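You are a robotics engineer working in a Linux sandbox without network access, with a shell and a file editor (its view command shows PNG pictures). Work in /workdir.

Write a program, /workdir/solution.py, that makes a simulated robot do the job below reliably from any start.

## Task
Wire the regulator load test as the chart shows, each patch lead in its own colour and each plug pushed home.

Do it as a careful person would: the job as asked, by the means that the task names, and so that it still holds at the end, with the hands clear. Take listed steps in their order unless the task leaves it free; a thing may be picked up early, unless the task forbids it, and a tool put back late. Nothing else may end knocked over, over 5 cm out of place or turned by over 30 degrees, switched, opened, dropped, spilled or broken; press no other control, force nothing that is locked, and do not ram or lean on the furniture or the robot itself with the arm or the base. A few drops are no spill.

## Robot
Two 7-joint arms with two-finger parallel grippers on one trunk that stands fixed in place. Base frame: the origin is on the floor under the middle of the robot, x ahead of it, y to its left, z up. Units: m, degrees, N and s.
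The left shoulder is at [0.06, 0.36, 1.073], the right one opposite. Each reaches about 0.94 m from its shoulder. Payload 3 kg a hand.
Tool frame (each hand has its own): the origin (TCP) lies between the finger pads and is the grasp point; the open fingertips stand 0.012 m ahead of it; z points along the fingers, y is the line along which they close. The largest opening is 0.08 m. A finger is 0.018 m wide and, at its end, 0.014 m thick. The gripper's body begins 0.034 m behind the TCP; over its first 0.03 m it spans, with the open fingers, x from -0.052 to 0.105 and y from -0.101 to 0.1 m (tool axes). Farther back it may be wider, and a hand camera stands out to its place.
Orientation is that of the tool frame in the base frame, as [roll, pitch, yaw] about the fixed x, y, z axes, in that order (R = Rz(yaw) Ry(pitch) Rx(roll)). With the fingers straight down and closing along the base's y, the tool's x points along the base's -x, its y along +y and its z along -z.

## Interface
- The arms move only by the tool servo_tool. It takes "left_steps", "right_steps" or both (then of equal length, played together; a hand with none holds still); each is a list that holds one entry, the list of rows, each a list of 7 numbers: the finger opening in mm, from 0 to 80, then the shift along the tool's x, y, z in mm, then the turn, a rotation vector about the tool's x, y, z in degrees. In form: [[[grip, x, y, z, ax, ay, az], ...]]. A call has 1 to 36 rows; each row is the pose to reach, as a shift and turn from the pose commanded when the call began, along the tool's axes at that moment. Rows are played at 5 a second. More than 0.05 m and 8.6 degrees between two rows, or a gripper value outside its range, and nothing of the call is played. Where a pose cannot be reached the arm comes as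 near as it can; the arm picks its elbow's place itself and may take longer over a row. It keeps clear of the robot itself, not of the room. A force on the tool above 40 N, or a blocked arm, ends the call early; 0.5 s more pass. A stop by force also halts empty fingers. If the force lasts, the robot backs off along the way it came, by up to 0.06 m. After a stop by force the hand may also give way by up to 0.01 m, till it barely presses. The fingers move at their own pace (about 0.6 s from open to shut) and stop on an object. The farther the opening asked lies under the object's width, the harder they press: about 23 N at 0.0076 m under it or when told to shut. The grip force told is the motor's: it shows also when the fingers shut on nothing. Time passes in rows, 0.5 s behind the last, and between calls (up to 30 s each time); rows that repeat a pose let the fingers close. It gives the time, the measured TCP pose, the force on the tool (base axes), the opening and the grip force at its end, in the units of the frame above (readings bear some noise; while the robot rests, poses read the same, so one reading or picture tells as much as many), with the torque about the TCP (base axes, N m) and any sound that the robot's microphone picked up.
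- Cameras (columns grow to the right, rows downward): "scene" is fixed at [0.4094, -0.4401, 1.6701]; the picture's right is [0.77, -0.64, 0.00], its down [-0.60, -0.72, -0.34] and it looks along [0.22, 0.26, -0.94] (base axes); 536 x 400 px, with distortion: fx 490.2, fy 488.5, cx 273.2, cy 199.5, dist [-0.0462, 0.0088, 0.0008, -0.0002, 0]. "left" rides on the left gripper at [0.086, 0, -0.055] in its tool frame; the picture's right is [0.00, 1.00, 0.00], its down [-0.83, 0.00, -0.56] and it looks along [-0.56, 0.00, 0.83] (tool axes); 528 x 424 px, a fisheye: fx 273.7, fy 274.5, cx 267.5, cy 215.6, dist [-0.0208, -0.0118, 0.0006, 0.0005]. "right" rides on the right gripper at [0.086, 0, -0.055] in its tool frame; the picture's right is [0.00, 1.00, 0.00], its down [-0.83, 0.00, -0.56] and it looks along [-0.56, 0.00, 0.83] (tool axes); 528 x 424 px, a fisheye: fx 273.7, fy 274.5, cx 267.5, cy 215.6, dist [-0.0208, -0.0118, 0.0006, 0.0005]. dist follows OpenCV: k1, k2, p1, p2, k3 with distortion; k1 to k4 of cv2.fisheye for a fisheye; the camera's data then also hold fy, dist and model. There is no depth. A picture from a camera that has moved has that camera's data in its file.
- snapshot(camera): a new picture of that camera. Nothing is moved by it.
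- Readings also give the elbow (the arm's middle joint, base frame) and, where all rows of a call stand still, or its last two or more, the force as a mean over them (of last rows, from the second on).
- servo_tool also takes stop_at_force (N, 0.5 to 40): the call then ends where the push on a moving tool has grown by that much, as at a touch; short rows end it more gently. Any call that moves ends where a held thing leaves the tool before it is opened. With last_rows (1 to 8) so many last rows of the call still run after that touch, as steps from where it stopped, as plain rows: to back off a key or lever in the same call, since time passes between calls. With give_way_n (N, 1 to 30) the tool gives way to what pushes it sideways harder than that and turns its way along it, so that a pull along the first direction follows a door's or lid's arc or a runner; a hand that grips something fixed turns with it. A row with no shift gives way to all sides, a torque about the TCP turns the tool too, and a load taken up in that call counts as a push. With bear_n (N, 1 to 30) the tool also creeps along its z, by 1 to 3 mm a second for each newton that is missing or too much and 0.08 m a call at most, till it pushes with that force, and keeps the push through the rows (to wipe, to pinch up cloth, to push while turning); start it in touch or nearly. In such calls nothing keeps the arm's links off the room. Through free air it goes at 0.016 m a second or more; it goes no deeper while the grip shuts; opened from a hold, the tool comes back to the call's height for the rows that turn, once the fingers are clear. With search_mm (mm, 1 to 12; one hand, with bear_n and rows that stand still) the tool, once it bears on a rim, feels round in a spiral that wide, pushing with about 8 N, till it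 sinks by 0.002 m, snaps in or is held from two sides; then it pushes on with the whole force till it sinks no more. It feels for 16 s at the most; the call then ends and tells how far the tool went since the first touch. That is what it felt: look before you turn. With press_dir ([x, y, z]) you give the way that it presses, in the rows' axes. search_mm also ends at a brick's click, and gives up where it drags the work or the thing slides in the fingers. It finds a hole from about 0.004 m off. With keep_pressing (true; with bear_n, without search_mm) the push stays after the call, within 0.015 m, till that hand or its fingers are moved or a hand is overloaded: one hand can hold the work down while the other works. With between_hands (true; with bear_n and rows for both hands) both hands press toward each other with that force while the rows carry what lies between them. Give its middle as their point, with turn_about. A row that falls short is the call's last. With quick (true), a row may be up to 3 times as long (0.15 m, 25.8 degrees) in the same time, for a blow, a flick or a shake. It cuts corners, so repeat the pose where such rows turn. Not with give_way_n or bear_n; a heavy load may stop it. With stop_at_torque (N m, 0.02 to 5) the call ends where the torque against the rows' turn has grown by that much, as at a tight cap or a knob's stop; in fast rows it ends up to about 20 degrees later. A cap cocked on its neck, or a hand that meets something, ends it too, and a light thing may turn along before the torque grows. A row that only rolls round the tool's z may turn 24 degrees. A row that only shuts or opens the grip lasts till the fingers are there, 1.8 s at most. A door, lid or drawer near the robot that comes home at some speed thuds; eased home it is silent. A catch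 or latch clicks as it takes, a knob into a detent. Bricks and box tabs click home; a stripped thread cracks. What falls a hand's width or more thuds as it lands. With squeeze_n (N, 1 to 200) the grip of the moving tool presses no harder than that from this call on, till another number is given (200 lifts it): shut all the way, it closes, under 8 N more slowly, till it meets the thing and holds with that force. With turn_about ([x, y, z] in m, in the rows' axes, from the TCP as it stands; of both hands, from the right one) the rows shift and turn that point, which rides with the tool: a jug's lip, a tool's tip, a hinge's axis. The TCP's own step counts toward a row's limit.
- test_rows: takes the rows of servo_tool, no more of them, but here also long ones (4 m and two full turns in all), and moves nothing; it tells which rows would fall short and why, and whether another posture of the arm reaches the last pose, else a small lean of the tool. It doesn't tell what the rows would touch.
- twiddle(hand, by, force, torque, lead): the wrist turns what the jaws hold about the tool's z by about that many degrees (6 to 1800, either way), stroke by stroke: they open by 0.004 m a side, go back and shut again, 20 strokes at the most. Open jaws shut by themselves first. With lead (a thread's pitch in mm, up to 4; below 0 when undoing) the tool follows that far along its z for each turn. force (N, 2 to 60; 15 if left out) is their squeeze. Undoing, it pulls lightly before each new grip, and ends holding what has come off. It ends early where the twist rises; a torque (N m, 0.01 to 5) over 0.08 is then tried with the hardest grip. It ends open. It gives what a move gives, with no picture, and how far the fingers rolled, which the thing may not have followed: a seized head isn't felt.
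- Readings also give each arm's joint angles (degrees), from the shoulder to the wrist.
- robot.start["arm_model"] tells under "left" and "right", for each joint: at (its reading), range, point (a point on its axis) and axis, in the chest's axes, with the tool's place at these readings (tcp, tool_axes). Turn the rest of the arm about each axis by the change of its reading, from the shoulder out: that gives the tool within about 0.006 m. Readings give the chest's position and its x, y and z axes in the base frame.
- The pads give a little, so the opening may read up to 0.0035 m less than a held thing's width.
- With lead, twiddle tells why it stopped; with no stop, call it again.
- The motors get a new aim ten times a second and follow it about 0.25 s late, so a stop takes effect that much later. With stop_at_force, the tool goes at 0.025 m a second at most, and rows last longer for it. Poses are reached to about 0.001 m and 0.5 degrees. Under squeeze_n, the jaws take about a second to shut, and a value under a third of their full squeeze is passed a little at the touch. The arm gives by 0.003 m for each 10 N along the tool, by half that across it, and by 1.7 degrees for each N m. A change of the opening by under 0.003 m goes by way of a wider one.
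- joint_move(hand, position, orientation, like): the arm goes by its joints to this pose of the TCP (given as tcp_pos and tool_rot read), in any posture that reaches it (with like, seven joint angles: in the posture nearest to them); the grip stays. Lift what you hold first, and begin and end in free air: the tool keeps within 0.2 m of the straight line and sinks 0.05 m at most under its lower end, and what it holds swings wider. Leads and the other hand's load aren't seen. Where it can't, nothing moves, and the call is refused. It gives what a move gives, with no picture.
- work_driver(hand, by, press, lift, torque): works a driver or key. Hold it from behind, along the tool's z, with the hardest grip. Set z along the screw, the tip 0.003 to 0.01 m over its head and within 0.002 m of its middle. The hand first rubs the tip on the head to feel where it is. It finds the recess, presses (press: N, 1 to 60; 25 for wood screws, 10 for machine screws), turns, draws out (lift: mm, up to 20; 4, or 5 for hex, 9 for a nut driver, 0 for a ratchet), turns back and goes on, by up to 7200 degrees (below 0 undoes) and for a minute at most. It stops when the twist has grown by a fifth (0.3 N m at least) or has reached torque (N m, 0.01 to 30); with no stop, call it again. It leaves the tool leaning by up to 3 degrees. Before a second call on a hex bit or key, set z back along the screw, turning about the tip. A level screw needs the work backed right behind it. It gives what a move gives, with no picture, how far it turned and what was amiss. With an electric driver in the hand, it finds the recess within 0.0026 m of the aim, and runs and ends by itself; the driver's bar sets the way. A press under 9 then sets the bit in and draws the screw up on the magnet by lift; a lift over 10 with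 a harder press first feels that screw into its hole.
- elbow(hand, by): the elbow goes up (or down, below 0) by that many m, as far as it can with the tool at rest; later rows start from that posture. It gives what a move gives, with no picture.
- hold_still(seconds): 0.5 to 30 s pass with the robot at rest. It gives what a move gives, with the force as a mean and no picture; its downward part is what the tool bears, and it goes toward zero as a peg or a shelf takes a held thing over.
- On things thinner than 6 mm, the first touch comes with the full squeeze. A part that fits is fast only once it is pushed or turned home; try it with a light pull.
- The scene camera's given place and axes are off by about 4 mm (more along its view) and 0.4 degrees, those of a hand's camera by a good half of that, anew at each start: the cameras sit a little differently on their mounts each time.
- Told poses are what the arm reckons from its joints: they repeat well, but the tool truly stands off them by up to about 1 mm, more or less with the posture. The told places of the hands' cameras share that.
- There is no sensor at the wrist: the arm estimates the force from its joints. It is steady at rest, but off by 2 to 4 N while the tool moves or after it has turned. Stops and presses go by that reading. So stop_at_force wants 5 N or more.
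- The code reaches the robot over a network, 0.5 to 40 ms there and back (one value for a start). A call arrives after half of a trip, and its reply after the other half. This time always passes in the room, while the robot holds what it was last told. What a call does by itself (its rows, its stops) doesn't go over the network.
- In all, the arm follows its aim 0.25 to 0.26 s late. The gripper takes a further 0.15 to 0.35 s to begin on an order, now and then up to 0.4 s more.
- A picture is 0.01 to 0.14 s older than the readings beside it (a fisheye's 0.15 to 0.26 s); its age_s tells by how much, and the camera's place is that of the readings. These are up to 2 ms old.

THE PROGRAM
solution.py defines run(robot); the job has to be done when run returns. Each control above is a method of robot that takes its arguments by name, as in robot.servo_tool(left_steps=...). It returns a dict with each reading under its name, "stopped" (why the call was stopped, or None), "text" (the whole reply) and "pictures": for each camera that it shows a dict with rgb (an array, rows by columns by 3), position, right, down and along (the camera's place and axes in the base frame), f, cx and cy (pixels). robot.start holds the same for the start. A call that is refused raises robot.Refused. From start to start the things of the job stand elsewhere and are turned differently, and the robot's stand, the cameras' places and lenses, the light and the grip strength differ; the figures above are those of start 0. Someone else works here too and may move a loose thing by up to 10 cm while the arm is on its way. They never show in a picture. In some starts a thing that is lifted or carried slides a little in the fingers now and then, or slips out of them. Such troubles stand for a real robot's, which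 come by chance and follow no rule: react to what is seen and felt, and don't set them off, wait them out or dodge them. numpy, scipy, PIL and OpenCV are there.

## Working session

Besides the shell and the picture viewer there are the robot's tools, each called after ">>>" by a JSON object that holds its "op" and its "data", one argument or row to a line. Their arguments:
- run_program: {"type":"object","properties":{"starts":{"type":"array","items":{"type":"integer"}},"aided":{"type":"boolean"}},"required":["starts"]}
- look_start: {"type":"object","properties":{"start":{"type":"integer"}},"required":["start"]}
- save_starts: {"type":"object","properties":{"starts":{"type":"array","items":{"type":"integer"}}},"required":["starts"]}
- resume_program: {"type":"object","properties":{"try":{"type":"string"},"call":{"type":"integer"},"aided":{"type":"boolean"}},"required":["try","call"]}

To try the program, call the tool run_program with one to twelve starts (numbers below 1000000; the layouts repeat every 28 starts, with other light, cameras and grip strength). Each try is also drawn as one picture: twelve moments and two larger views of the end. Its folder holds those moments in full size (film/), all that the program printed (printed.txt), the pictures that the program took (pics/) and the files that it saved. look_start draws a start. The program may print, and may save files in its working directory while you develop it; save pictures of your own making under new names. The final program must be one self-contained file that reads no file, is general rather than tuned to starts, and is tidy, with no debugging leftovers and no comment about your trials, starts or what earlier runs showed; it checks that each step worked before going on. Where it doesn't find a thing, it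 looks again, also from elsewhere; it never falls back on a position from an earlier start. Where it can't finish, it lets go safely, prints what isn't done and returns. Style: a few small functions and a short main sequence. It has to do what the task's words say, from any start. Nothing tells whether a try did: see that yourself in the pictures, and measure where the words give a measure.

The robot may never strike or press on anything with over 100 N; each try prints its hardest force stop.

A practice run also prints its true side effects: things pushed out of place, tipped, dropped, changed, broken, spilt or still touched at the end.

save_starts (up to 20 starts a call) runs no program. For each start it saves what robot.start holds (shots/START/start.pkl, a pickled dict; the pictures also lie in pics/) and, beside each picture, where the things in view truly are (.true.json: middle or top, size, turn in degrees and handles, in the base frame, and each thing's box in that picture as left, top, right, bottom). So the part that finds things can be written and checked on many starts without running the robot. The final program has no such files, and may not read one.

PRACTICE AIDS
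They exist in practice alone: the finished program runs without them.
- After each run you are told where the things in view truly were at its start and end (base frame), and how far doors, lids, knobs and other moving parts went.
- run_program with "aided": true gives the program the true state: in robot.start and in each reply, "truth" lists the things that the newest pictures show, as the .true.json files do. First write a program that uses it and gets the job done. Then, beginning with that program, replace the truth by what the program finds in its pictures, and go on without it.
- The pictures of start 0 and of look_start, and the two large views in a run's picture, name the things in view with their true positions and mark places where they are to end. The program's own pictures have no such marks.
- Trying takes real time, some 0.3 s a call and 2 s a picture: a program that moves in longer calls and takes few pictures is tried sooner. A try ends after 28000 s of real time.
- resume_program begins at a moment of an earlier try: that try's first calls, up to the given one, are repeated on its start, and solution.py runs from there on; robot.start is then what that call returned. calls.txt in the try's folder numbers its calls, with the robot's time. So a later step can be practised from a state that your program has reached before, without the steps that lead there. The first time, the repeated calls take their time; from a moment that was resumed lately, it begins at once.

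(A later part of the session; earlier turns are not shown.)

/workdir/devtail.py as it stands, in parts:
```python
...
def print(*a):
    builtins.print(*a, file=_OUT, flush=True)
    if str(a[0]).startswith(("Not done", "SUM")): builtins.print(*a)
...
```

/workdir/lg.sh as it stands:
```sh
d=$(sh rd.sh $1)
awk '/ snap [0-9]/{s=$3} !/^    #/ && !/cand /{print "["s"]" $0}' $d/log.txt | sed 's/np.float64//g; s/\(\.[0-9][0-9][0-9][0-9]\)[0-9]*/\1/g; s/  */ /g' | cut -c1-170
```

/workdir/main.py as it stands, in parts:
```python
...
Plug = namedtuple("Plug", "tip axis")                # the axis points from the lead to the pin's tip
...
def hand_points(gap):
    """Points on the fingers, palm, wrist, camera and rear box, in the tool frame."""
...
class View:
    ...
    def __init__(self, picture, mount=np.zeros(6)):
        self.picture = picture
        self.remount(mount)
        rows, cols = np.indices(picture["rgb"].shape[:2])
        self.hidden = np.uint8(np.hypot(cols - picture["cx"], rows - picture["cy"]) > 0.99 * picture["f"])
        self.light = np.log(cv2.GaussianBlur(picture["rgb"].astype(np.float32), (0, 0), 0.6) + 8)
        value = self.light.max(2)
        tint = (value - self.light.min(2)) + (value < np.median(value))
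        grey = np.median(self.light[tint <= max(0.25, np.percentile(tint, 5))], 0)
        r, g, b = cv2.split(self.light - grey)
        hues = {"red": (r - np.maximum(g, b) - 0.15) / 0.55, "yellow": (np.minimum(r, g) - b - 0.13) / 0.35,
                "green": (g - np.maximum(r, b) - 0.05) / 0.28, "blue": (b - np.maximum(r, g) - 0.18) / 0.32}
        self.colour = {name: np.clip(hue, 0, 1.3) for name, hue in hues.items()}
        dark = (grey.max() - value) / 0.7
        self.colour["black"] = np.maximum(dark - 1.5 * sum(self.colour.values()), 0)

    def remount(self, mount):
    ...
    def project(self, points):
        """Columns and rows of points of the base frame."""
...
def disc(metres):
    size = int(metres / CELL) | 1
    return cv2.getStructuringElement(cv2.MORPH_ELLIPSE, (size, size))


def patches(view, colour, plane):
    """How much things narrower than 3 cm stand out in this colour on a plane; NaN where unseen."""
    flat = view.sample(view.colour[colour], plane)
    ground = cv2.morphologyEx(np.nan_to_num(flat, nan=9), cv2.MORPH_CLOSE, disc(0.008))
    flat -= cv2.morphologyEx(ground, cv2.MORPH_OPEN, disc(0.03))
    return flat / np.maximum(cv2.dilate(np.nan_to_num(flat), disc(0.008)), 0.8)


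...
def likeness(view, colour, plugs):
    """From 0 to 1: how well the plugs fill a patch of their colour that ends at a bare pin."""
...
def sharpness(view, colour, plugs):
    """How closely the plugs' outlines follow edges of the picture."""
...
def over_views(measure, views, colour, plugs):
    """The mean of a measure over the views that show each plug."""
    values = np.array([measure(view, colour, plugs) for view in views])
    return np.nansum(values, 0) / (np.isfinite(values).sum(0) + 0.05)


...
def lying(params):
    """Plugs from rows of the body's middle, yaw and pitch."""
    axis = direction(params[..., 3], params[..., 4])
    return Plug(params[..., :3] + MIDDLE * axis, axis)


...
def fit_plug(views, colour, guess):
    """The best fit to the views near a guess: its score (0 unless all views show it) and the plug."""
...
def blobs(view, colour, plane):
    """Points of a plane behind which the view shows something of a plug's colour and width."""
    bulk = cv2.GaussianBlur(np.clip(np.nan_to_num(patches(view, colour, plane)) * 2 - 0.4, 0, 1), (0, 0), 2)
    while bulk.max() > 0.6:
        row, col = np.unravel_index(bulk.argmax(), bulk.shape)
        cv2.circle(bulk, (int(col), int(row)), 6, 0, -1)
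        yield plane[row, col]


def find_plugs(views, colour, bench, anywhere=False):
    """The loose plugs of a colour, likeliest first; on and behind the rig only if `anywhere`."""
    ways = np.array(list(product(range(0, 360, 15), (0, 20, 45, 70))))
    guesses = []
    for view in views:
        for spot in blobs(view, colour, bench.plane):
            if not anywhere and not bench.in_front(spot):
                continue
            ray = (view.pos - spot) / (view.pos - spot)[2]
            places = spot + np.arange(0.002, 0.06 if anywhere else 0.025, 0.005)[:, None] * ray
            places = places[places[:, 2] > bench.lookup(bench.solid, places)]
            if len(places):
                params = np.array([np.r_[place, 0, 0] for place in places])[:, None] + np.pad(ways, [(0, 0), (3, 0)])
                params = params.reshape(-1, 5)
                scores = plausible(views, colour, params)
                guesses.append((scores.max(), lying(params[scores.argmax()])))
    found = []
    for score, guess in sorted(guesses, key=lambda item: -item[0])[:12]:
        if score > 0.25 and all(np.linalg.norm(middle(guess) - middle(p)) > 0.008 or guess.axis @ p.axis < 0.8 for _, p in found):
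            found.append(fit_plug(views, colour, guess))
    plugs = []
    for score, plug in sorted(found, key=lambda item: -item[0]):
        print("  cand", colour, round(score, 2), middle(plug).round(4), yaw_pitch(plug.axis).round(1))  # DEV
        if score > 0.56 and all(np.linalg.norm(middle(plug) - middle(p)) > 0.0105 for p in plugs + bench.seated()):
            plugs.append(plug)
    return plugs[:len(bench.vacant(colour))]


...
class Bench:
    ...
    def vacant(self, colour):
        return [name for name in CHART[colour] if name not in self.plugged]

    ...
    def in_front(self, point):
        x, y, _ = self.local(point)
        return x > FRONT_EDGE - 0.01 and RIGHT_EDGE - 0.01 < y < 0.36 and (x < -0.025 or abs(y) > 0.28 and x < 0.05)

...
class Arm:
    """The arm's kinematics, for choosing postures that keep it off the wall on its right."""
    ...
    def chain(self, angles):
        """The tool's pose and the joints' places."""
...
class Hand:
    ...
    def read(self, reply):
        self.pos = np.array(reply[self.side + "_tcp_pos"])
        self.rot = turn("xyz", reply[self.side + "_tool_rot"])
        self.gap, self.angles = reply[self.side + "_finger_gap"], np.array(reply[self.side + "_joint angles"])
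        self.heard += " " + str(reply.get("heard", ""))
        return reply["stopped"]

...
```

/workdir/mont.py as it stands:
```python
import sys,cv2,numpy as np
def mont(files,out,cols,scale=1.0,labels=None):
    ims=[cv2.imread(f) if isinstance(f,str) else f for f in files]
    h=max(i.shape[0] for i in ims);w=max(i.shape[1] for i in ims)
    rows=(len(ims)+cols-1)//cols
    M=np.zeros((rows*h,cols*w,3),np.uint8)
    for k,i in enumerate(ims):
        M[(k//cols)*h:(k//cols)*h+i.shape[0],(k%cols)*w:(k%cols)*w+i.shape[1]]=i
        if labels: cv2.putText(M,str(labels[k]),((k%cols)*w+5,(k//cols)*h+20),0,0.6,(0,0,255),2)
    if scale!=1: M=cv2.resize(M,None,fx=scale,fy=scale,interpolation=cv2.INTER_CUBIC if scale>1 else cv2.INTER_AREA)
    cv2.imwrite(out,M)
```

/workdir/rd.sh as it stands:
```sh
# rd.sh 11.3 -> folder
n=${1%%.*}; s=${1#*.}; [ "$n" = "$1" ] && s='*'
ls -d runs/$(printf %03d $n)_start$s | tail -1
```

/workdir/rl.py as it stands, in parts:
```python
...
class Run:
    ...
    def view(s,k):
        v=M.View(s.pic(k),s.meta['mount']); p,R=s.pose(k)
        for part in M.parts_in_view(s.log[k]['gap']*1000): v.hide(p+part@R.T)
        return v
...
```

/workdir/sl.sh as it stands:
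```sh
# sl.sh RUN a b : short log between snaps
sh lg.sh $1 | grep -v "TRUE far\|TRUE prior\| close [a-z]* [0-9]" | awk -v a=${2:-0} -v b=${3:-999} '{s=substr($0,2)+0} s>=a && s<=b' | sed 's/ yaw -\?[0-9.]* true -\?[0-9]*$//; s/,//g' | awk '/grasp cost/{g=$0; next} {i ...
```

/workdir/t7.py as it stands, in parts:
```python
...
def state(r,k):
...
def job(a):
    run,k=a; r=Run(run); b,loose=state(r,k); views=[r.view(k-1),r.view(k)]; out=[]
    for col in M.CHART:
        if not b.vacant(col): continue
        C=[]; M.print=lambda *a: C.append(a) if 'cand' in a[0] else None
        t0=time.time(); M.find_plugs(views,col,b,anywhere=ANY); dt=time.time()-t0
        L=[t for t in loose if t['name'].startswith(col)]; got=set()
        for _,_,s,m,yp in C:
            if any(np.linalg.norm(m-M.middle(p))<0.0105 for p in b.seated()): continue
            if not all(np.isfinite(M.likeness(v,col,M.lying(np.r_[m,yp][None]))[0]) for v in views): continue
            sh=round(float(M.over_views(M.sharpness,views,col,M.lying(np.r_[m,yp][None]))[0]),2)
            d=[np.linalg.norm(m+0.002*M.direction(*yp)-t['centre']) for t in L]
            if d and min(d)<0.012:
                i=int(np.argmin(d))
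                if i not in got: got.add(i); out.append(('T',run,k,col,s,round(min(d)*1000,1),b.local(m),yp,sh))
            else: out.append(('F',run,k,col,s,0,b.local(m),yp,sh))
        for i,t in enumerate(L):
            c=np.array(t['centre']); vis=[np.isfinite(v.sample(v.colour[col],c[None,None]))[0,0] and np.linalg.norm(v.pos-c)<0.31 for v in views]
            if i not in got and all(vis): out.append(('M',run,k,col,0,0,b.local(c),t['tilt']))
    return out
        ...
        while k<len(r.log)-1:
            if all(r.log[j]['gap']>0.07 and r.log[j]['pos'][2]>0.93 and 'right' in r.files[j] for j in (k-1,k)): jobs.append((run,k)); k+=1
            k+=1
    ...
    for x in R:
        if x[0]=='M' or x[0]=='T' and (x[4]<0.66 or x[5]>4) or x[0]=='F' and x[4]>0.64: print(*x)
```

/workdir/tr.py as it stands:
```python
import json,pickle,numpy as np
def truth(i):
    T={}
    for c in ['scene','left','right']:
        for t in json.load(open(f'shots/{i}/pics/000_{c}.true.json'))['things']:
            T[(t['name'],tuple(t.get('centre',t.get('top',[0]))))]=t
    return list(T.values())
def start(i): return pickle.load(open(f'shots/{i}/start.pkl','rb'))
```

>>> {"op": "resume_program", "data": {
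  "try": "013_start5",
  "call": 179,
  "aided": true
}}

```text
start 5: the program ran to its end; ended at 277 s after 36 calls; force stops 0; side effects: lt yellow lead a is still touched; picture: runs/017_start5/film.png
truly, at the start (base frame, m): yellow patch lead middle [0.614, 0.003, 0.756]; yellow patch plug middle [0.573, 0.022, 0.756], turned -96.0 degrees; yellow patch plug middle [0.568, -0.022, 0.756], turned -96.0 degrees; green patch lead middle [0.618, -0.113, 0.757]; green patch plug middle [0.573, -0.109, 0.756], turned -82.0 degrees; green patch plug middle [0.58, -0.153, 0.756], turned -82.0 degrees; black patch lead middle [0.558, -0.249, 0.754]; black patch plug middle [0.475, -0.196, 0.756], turned -110.0 degrees; black patch plug middle [0.463, -0.238, 0.756], turned -109.0 degrees; red patch lead middle [0.564, -0.299, 0.754]; red patch plug middle [0.474, -0.295, 0.756], turned -78.0 degrees; red patch plug middle [0.466, -0.324, 0.756], turned -84.0 degrees; blue patch lead middle [0.555, -0.51, 0.753]; blue patch plug middle [0.492, -0.435, 0.756], turned -127.0 degrees; blue patch plug middle [0.466, -0.471, 0.756], turned -127.0 degrees; fuse pack middle [0.66, 0.175, 0.758], turned -4.0 degrees
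truly, at the end (base frame, m): yellow patch lead middle [0.672, -0.157, 0.843]; yellow patch plug middle [0.663, -0.06, 0.799], turned -90.0 degrees; yellow patch plug middle [0.664, -0.221, 0.799], turned -90.0 degrees; green patch lead middle [0.618, -0.112, 0.756]; green patch plug middle [0.573, -0.109, 0.756], turned -82.0 degrees; green patch plug middle [0.579, -0.153, 0.756], turned -80.0 degrees; black patch lead middle [0.655, -0.205, 0.807]; black patch plug middle [0.545, -0.238, 0.758], turned -68.0 degrees; black patch plug middle [0.664, -0.261, 0.799], turned -90.0 degrees; red patch lead middle [0.528, -0.255, 0.754]; red patch plug middle [0.46, -0.313, 0.756], turned 118.0 degrees; red patch plug middle [0.471, -0.33, 0.758], turned 151.0 degrees; blue patch lead middle [0.555, -0.51, 0.753]; blue patch plug middle [0.492, -0.435, 0.756], turned -127.0 degrees; fuse pack middle [0.66, 0.175, 0.758], turned -4.0 degrees; logic analyser middle [0.54, 0.18, 0.758], turned 7.0 degrees
truly, parts that move: brown kit box left front ear turns from 90 (shut) to 0 (open) degrees: -0 at the start, -0 to -0 on the way, -0 at the end
SUM 13.5:31
SUM True
SUM cpu 1 calls 36 pics 5
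```

```bash
cd /workdir; for r in 15 16 17; do sh sl.sh $r; done
```

```text
[]SUM 13.2:72
[0] held fit [(0.489 [1.6 -0.0 0.0 -0.1]) (0.428 [1.0 -0.5 10.5 -0.2])]
[0] TRUE held green err [ 4.6 -1.1 0.3] pitch 89.7 true 73
[0] pecks [0.7 0.8 0.7 0.8 0.8 0.8 0.7 0.9 4.2]
[0] searched 5.5
[1] TRUE found green err [ 5.1 -1.5 -0.5] pitch 88.9 true 71
[1] straighten -14.7
[2] TRUE straight green err [ 1.8 -0.9 -2.7] pitch 89.6 true 85
[2] pushed 18.0 snap [ 0.6652 -0.4511 0.77 ]
[2]SUM True
[3] TRUE end green err [ 1.8 -1. -2. ] pitch 89.2 true 86
[4]SUM cpu 1 calls 49 pics 5 
[]SUM 13.1:42
[0] held fit [(0.481 [-4.2 -0.0 -0.0 1.3]) (0.434 [-3.7 -1.1 -4.0 1.4])]
[0] TRUE held red err [5.4 2.4 0.6] pitch 77.1 true 68
[0] pecks [0.3 -0.0 0.4 0.1 0.3 0.9]
[0] searched 3.6
[1] TRUE found red err [5. 2.6 0.8] pitch 76.9 true 68
[1] straighten -15.8
[2] TRUE straight red err [ 4.5 2.5 -2.1] pitch 89.9 true 80
[2] pushed 11.5 [ 0.6646 -0.0695 0.7765]
[2] pushed 17.1 snap [ 0.6635 -0.0708 0.7709]
[2]SUM True
[3] TRUE end red err [3. 2.5 0.8] pitch 81.3 true 89
[4]SUM cpu 1 calls 42 pics 5 
[]SUM 13.5:31
[0] held fit [(0.532 [9.6 -0.0 0.0 0.7]) (0.476 [9.6 -1.6 3.4 0.8])]
[0] TRUE held yellow err [ 4.1 -0.8 -0.3] pitch 89.0 true 82
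[0] pecks [-0.1 0.1 0.2 0.2 0.2 5.4]
[1] TRUE found yellow err [ 3.6 -0.6 -0.5] pitch 89.1 true 82
[1] straighten -9.2
[2] TRUE straight yellow err [ 0.7 -0.5 -0.4] pitch 89.5 true 86
[2] pushed 16.2 snap [ 0.6649 -0.0601 0.7718]
[2]SUM True
[3] TRUE end yellow err [ 1.8 -0.1 -0.2] pitch 89.7 true 88
[4]SUM cpu 1 calls 36 pics 5 
```

```bash
cd /workdir && grep -h "limit" runs/016*/log.txt | cut -c1-560; cat > t11.py <<'EOF'
"""true loose plugs of a colour in all seek pairs: likeness, sharpness, blob bulk; crops of the worst"""
import sys, numpy as np, cv2, main as M
from rl import Run
from t7 import state
from mont import mont
M.print=lambda *a:None
col=sys.argv[2]; out=[]
for run in sys.argv[1].split(','):
    r=Run(run); seen=[]
    for k in range(8,len(r.log)-1):
        if not all(r.log[j]['gap']>0.07 and r.log[j]['pos'][2]>0.93 and 'right' in r.files[j] for j in (k-1,k)) or abs(abs(r.log[k]['pos'][1]-r.log[k-1]['pos'][1])-0.12)>0.01: continue
        b,loose=state(r,k)
        for t in loose:
            c=np.array(t['centre'])
            if not t['name'].startswith(col) or abs(c[1]-(r.log[k]['pos'][1]+r.log[k-1]['pos'][1])/2)>0.12 or any(np.linalg.norm(c-s)<0.003 for s in seen): continue
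            seen.append(c); V=[r.view(k-1),r.view(k)]
            G=np.array([np.r_[c,y,p] for y in range(0,360,10) for p in (90-t['tilt'],t['tilt']-90)]); g=G[(M.over_views(M.sharpness,V,col,M.lying(G))+M.over_views(M.likeness,V,col,M.lying(G))).argmax()]
            s,p=M.fit_plug(V,col,M.lying(g)); P=M.Plug(p.tip[None],p.axis[None])
            out.append((s,run,k,[round(float(M.likeness(v,col,P)[0]),2) for v in V],[round(float(M.sharpness(v,col,P)[0]),2) for v in V],[round(1000*min([np.linalg.norm(x-c) for x in M.blobs(v,col,b.plane)]+[1])) for v in V],[len([x for x in M.blobs(v,col,b.plane) if b.in_front(x)]) for v in V],round(1000*np.linalg.norm(p.tip-0.027*p.axis-c),1),V,c))
out.sort(key=lambda o:o[0]); ims=[]
for o in out[:10]: print(round(o[0],2),*o[1:8])
for o in out[:6]:
    for v in o[8]:
        u,w=v.project(o[9])
        for im in (v.picture['rgb'][...,::-1],cv2.cvtColor(np.uint8(np.clip(v.colour[col]/(3 if col=='black' else 1.3),0,1)*255),cv2.COLOR_GRAY2BGR)):
            ims.append(cv2.resize(cv2.getRectSubPix(np.ascontiguousarray(im),(90,90),(float(u),float(w)))[::-1,::-1],(180,180),interpolation=cv2.INTER_CUBIC))
mont(ims,'v/a.png',8,1,['']*len(ims)); print(len(out))
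EOF
python3 t11.py 11.0,11.1,11.3,13.1,13.2,13.5,13.8,13.10,13.19 black
```

```text
0.58 13.8 8 [0.93, 0.39] [0.58, 0.43] [6, 6] [16, 17] 0.4
0.59 13.19 14 [0.88, 0.47] [0.57, 0.44] [12, 24] [10, 14] 2.6
0.6 13.8 14 [0.96, 0.37] [0.59, 0.49] [5, 10] [15, 6] 0.3
0.6 13.1 8 [0.47, 0.9] [0.46, 0.59] [23, 4] [14, 17] 2.0
0.62 11.1 8 [0.54, 0.9] [0.48, 0.59] [39, 4] [10, 17] 2.2
0.63 13.5 28 [0.97, 0.5] [0.57, 0.49] [4, 16] [17, 10] 2.2
0.64 13.5 46 [0.5, 0.95] [0.53, 0.59] [7, 7] [11, 7] 1.1
0.65 13.5 14 [0.85, 0.51] [0.64, 0.59] [102, 109] [12, 9] 1.6
0.66 13.8 8 [0.94, 0.58] [0.57, 0.57] [5, 3] [16, 17] 1.5
0.66 13.1 8 [0.67, 0.93] [0.48, 0.58] [47, 4] [14, 17] 1.5
30
```

View /workdir/v/a.png

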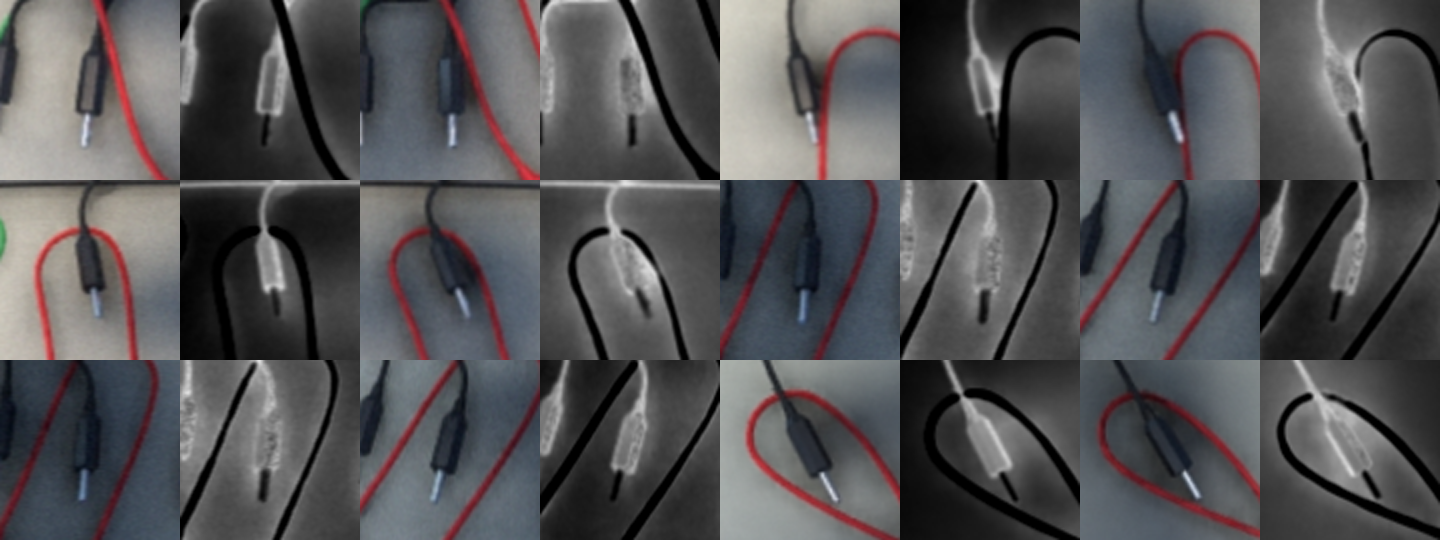

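```bash
cd /workdir && python3 - <<'EOF'
s=open('main.py').read()
def rep(a,b):
    global s
    assert s.count(a)>=1,a
    s=s.replace(a,b)
rep('''        dark = (grey.max() - value) / 0.7
        self.colour["black"] = np.maximum(dark - 1.5 * sum(self.colour.values()), 0)
''','''        hueless = np.clip(2.2 - 2 * sum(self.colour.values()), 0, 1)
        self.colour["black"] = np.maximum(grey.max() - value, 0) / 0.55 * hueless
''')
rep("np.maximum(cv2.dilate(np.nan_to_num(flat), disc(0.008)), 0.8)","np.clip(cv2.dilate(np.nan_to_num(flat), disc(0.008)), 0.8, 1.5)")
rep("while bulk.max() > 0.6:","while bulk.max() > 0.52:")
rep("key=lambda item: -item[0])[:12]:","key=lambda item: -item[0])[:16]:")
open('main.py','w').write(s)
s=open('t7.py').read()
rep("x[4]<0.66 or","x[4]<0.6 or"); rep("x[4]>0.64:","x[4]>0.58:")
rep("and 'right' in r.files[j] for j in (k-1,k)):","and 'right' in r.files[j] for j in (k-1,k)) and abs(abs(r.log[k]['pos'][1]-r.log[k-1]['pos'][1])-0.12)<0.01:")
rep("        if not b.vacant(col): continue","        if not b.vacant(col) or len(sys.argv)>4 and col not in sys.argv[4]: continue")
open('t7.py','w').write(s)
EOF
python3 t11.py 11.0,11.1,11.3,13.1,13.2,13.5,13.8,13.10,13.19 black; time python3 t7.py 13.1,13.2,13.5,13.8,13.10,13.19 any 2 black,yellow,blue | cut -c1-110 | head -60
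```

```text
0.62 13.8 8 [0.98, 0.45] [0.61, 0.47] [6, 6] [43, 27] 0.5
0.66 13.8 14 [0.98, 0.55] [0.6, 0.5] [6, 6] [39, 27] 0.3
0.68 13.19 14 [0.9, 0.71] [0.59, 0.5] [9, 6] [39, 37] 3.3
0.68 13.8 8 [0.94, 0.59] [0.59, 0.59] [3, 3] [43, 27] 1.3
0.69 13.5 46 [0.64, 0.97] [0.53, 0.62] [5, 6] [37, 43] 1.5
0.69 13.5 14 [0.89, 0.59] [0.66, 0.62] [9, 8] [44, 27] 1.7
0.7 13.5 8 [1.0, 0.61] [0.64, 0.57] [6, 4] [48, 30] 1.3
0.7 13.10 8 [0.97, 0.71] [0.61, 0.52] [5, 3] [41, 32] 1.7
0.7 13.5 8 [0.99, 0.66] [0.62, 0.55] [5, 5] [48, 30] 1.7
0.71 13.1 8 [0.69, 0.99] [0.53, 0.62] [4, 3] [48, 48] 1.9
30
black 14 true pct [0.67  0.677 0.7   0.715] false top [0.7099999785423279, 0.699999988079071, 0.69999998807907
   sharp T [0.53 0.55 0.56 0.58] F [0.57  0.641 0.65 ]
yellow 27 true pct [0.6   0.628 0.72  0.75 ] false top [0.699999988079071, 0.6700000166893005, 0.6700000166893
   sharp T [0.43  0.493 0.505 0.54 ] F [0.45  0.493 0.53 ]
red 0 true pct  false top []
   sharp T [0. 0. 0. 0.] F [0. 0. 0.]
blue 47 true pct [0.47  0.551 0.76  0.78 ] false top [0.6800000071525574, 0.6800000071525574, 0.68000000715255
   sharp T [0.34  0.432 0.54  0.56 ] F [0.46 0.48 0.5 ]
green 0 true pct  false top []
   sharp T [0. 0. 0. 0.] F [0. 0. 0.]
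F 13.1 8 black 0.68 0 [0.093 0.279 0.773] [-107.4   16.5] 0.6
F 13.1 8 black 0.67 0 [-0.002 -0.209  0.789] [156.1  42.3] 0.62
F 13.1 8 black 0.67 0 [-0.005 -0.072  0.792] [-170.5   42.3] 0.58
F 13.1 8 black 0.63 0 [0.1   0.282 0.769] [ 72.6 -16.9] 0.55
F 13.1 8 black 0.62 0 [0.111 0.303 0.76 ] [-108.    16.2] 0.55
F 13.1 8 yellow 0.62 0 [0.109 0.278 0.795] [ 74.8 -12.3] 0.43
F 13.1 8 yellow 0.6 0 [0.097 0.27  0.802] [-107.9   12.8] 0.44
F 13.1 8 yellow 0.59 0 [0.06  0.218 0.789] [-102.5    7.5] 0.46
F 13.1 8 yellow 0.59 0 [0.06  0.219 0.789] [-102.4    7.4] 0.46
F 13.1 20 yellow 0.61 0 [0.005 0.383 0.763] [-151.6   14.6] 0.51
F 13.1 20 yellow 0.61 0 [0.007 0.388 0.759] [-155.1   11.9] 0.5
F 13.1 20 yellow 0.6 0 [0.004 0.388 0.759] [177.2  -4.8] 0.44
F 13.1 20 blue 0.62 0 [0.124 0.068 0.802] [153.6  27.1] 0.48
F 13.1 46 blue 0.63 0 [0.124 0.068 0.803] [147.4  25. ] 0.46
F 13.1 46 blue 0.61 0 [0.136 0.067 0.795] [137.3  20.9] 0.43
F 13.1 46 blue 0.6 0 [0.131 0.076 0.798] [-147.8   27.6] 0.44
F 13.2 14 black 0.65 0 [-0.005 -0.07   0.792] [169.9  42.2] 0.57
F 13.2 14 black 0.59 0 [-0.005  0.068  0.793] [-147.7   43. ] 0.5
M 13.2 14 black 0 0 [-0.093 -0.009  0.759] 74
F 13.2 14 blue 0.61 0 [0.166 0.034 0.804] [164.7  27.8] 0.44
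F 13.2 14 blue 0.61 0 [0.17  0.035 0.802] [163.2  27.7] 0.45
F 13.2 14 blue 0.61 0 [0.167 0.044 0.804] [-145.5   22.6] 0.45
F 13.2 14 blue 0.6 0 [0.174 0.045 0.8  ] [-141.4   21.4] 0.44
F 13.2 26 yellow 0.6 0 [0.006 0.389 0.758] [-174.2   11.6] 0.43
F 13.2 26 yellow 0.59 0 [0.005 0.39  0.758] [-177.     8.9] 0.43
F 13.2 38 blue 0.64 0 [0.175 0.039 0.799] [135.2  21.7] 0.46
F 13.2 38 blue 0.64 0 [0.174 0.039 0.8  ] [135.8  22. ] 0.46
F 13.2 38 blue 0.63 0 [0.178 0.038 0.798] [134.8  22.2] 0.46
F 13.2 38 blue 0.61 0 [0.168 0.048 0.803] [-165.6   25.4] 0.45
F 13.5 8 black 0.67 0 [-0.004 -0.03   0.791] [167.8  42.3] 0.6
M 13.5 8 black 0 0 [-0.199 -0.008  0.756] 90
F 13.5 8 yellow 0.63 0 [-0.039  0.22   0.76 ] [ 72.5 -20.8] 0.47
F 13.5 8 yellow 0.6 0 [-0.035  0.235  0.755] [88.1  0.7] 0.46
F 13.5 8 yellow 0.59 0 [0.031 0.15  0.811] [88.6 -0.8] 0.39
F 13.5 16 black 0.66 0 [-0.005 -0.07   0.792] [168.9  42.5] 0.59
F 13.5 16 black 0.59 0 [-0.032  0.218  0.766] [-103.9    0.1] 0.44
F 13.5 16 yellow 0.62 0 [-0.044  0.239  0.765] [-107.6   28.1] 0.46
F 13.5 16 yellow 0.6 0 [-0.035  0.234  0.755] [87.7  0.1] 0.47
F 13.5 16 blue 0.68 0 [ 0.12  -0.106  0.8  ] [125.   18.6] 0.46
F 13.5 16 blue 0.67 0 [ 0.113 -0.101  0.803] [-146.1   28. ] 0.44
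F 13.5 16 blue 0.65 0 [ 0.109 -0.096  0.806] [-166.6   31.3] 0.47
F 13.5 16 blue 0.6 0 [ 0.168 -0.116  0.771] [-173.    36.5] 0.48
T 13.5 22 black 0.76 5.0 [-0.13   0.004  0.762] [33.8  3.9] 0.61
F 13.5 22 yellow 0.65 0 [-0.051  0.241  0.774] [-139.2   51.6] 0.47
F 13.5 22 yellow 0.62 0 [-0.035  0.233  0.756] [87.8  0.1] 0.46
F 13.5 35 black 0.68 0 [0.102 0.104 0.78 ] [-142.7   31.8] 0.5
F 13.5 35 black 0.67 0 [0.106 0.101 0.777] [-77.7  -6.5] 0.48
F 13.5 35 yellow 0.66 0 [0.116 0.099 0.801] [123.3  15.5] 0.46
F 13.5 35 yellow 0.66 0 [0.113 0.1   0.803] [126.9  16.3] 0.45
F 13.5 35 yellow 0.65 0 [0.11  0.105 0.804] [-145.1   23.1] 0.42
real	2m58.107s
user	5m42.622s
sys	0m1.182s
```

```bash
cd /workdir && python3 - <<'EOF'
import main as M, numpy as np
from tr import *
np.set_printoptions(suppress=True,precision=3,linewidth=200)
S=start(10); A=M.Arm(S['arm_model']['right'],S['chest position'])
for q in ([-6,21,-4,117,2,50,19],[-5,22,-5,117,2,50,21],[21,39,-30,130,-6,-10,43],[20,43,-29,128,-5,-12,44]):
    p,R,J=A.chain(np.array(q,float)); H=p+M.hand_points(22)@R.T
    print(p,'elbow',J[3],'wrist',J[5],'hand min y',H[H[:,1].argmin()],'min z',H[H[:,2].argmin()])
print(S['chest position'],[k for k in S])
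EOF
grep -h -A3 "#387 \|#403 " runs/013_start10/log.txt | cut -c1-150; grep -h "#39[0-3] " runs/013_start10/log.txt | cut -c1-150; ls runs/013_start10/film; grep -h "40 N" runs/016*/log.txt | cut -c1-560
```

```text
[ 0.619 -0.457  0.892] elbow [ 0.248 -0.385  1.339] wrist [ 0.561 -0.445  1.109] hand min y [ 0.609 -0.564  0.991] min z [ 0.637 -0.439  0.877]
[ 0.615 -0.457  0.882] elbow [ 0.253 -0.384  1.335] wrist [ 0.562 -0.444  1.1  ] hand min y [ 0.605 -0.563  0.983] min z [ 0.634 -0.44   0.867]
[ 0.649 -0.471  0.795] elbow [ 0.312 -0.307  1.274] wrist [ 0.485 -0.427  0.942] hand min y [ 0.589 -0.554  0.836] min z [ 0.633 -0.491  0.78 ]
[ 0.652 -0.475  0.772] elbow [ 0.326 -0.306  1.255] wrist [ 0.487 -0.429  0.919] hand min y [ 0.59  -0.556  0.813] min z [ 0.635 -0.494  0.757]
[-0.0, 0.0002, 1.073] ['stopped', 'text', 'time_s', 'left_tcp_pos', 'left_tool_rot', 'left_contact_force', 'left_ft_torque', 'left_finger_gap', 'left_grasp_force', 'left_joint angles', 'left_elbow', 'right_tcp_pos', 'right_tool_rot', 'right_contact_force', 'right_ft_torque', 'right_finger_gap', 'right_grasp_force', 'right_joint angles', 'right_elbow', 'chest position', 'chest axes', 'pictures', 'arm_model']
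    #387 t505 servo [0.6183, -0.4531, 0.8887] [-177.2, -7.9, 150.1] F [0.1, 4.5, 1.6] gap 0.0032 q [-6, 21, -4, 117, 2, 50, 19]   stopped in row 9 (ri
    #388 t506 hold_ [0.6183, -0.4528, 0.8889] [-177.6, -7.7, 150.2] F [1.4, 5.5, 1.4] gap 0.0032 q [-6, 21, -4, 117, 2, 50, 18] {'seconds': 0.6}   
    #389 snap 60
    #390 t508 joint [0.6697, -0.4433, 0.8542] [-179.8, -10.0, 139.8] F [0.7, 0.0, 0.2] gap 0.0032 q [3, 33, -13, 105, 16, 53, 21] {'hand': 'right', 'p
--
    #403 t526 servo [0.6177, -0.4547, 0.8861] [-176.6, -7.6, 148.2] F [0.4, 4.4, 1.5] gap 0.0036 q [-5, 22, -5, 117, 2, 50, 21]   stopped in row 9 (ri
    #404 t527 hold_ [0.6182, -0.4541, 0.8871] [-177.2, -7.7, 148.1] F [0.1, 4.4, 1.2] gap 0.0036 q [-5, 21, -4, 117, 3, 50, 20] {'seconds': 0.6}   
    #405 snap 64
    #406 t528 joint [0.6705, -0.4425, 0.8523] [180.0, -9.8, 138.4] F [0.1, -0.8, 0.0] gap 0.0036 q [3, 33, -13, 105, 16, 52, 22] {'hand': 'right', 'po
    #390 t508 joint [0.6697, -0.4433, 0.8542] [-179.8, -10.0, 139.8] F [0.7, 0.0, 0.2] gap 0.0032 q [3, 33, -13, 105, 16, 53, 21] {'hand': 'right', 'p
    #391 t510 servo [0.6703, -0.4417, 0.8085] [179.6, -10.1, 139.9] F [0.2, 0.2, 0.1] gap 0.0448 q [2, 38, -12, 104, 17, 48, 20]    
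    #392 t511 hold_ [0.6703, -0.4418, 0.8085] [179.6, -10.1, 139.9] F [0.1, -0.4, 0.0] gap 0.0448 q [2, 38, -12, 104, 17, 48, 20] {'seconds': 0.6}   
    #393 snap 61
00_0s.png
01_46s.png
02_70s.png
03_115s.png
04_166s.png
05_232s.png
06_286s.png
07_394s.png
08_542s.png
09_706s.png
10_783s.png
11_849s.png
```

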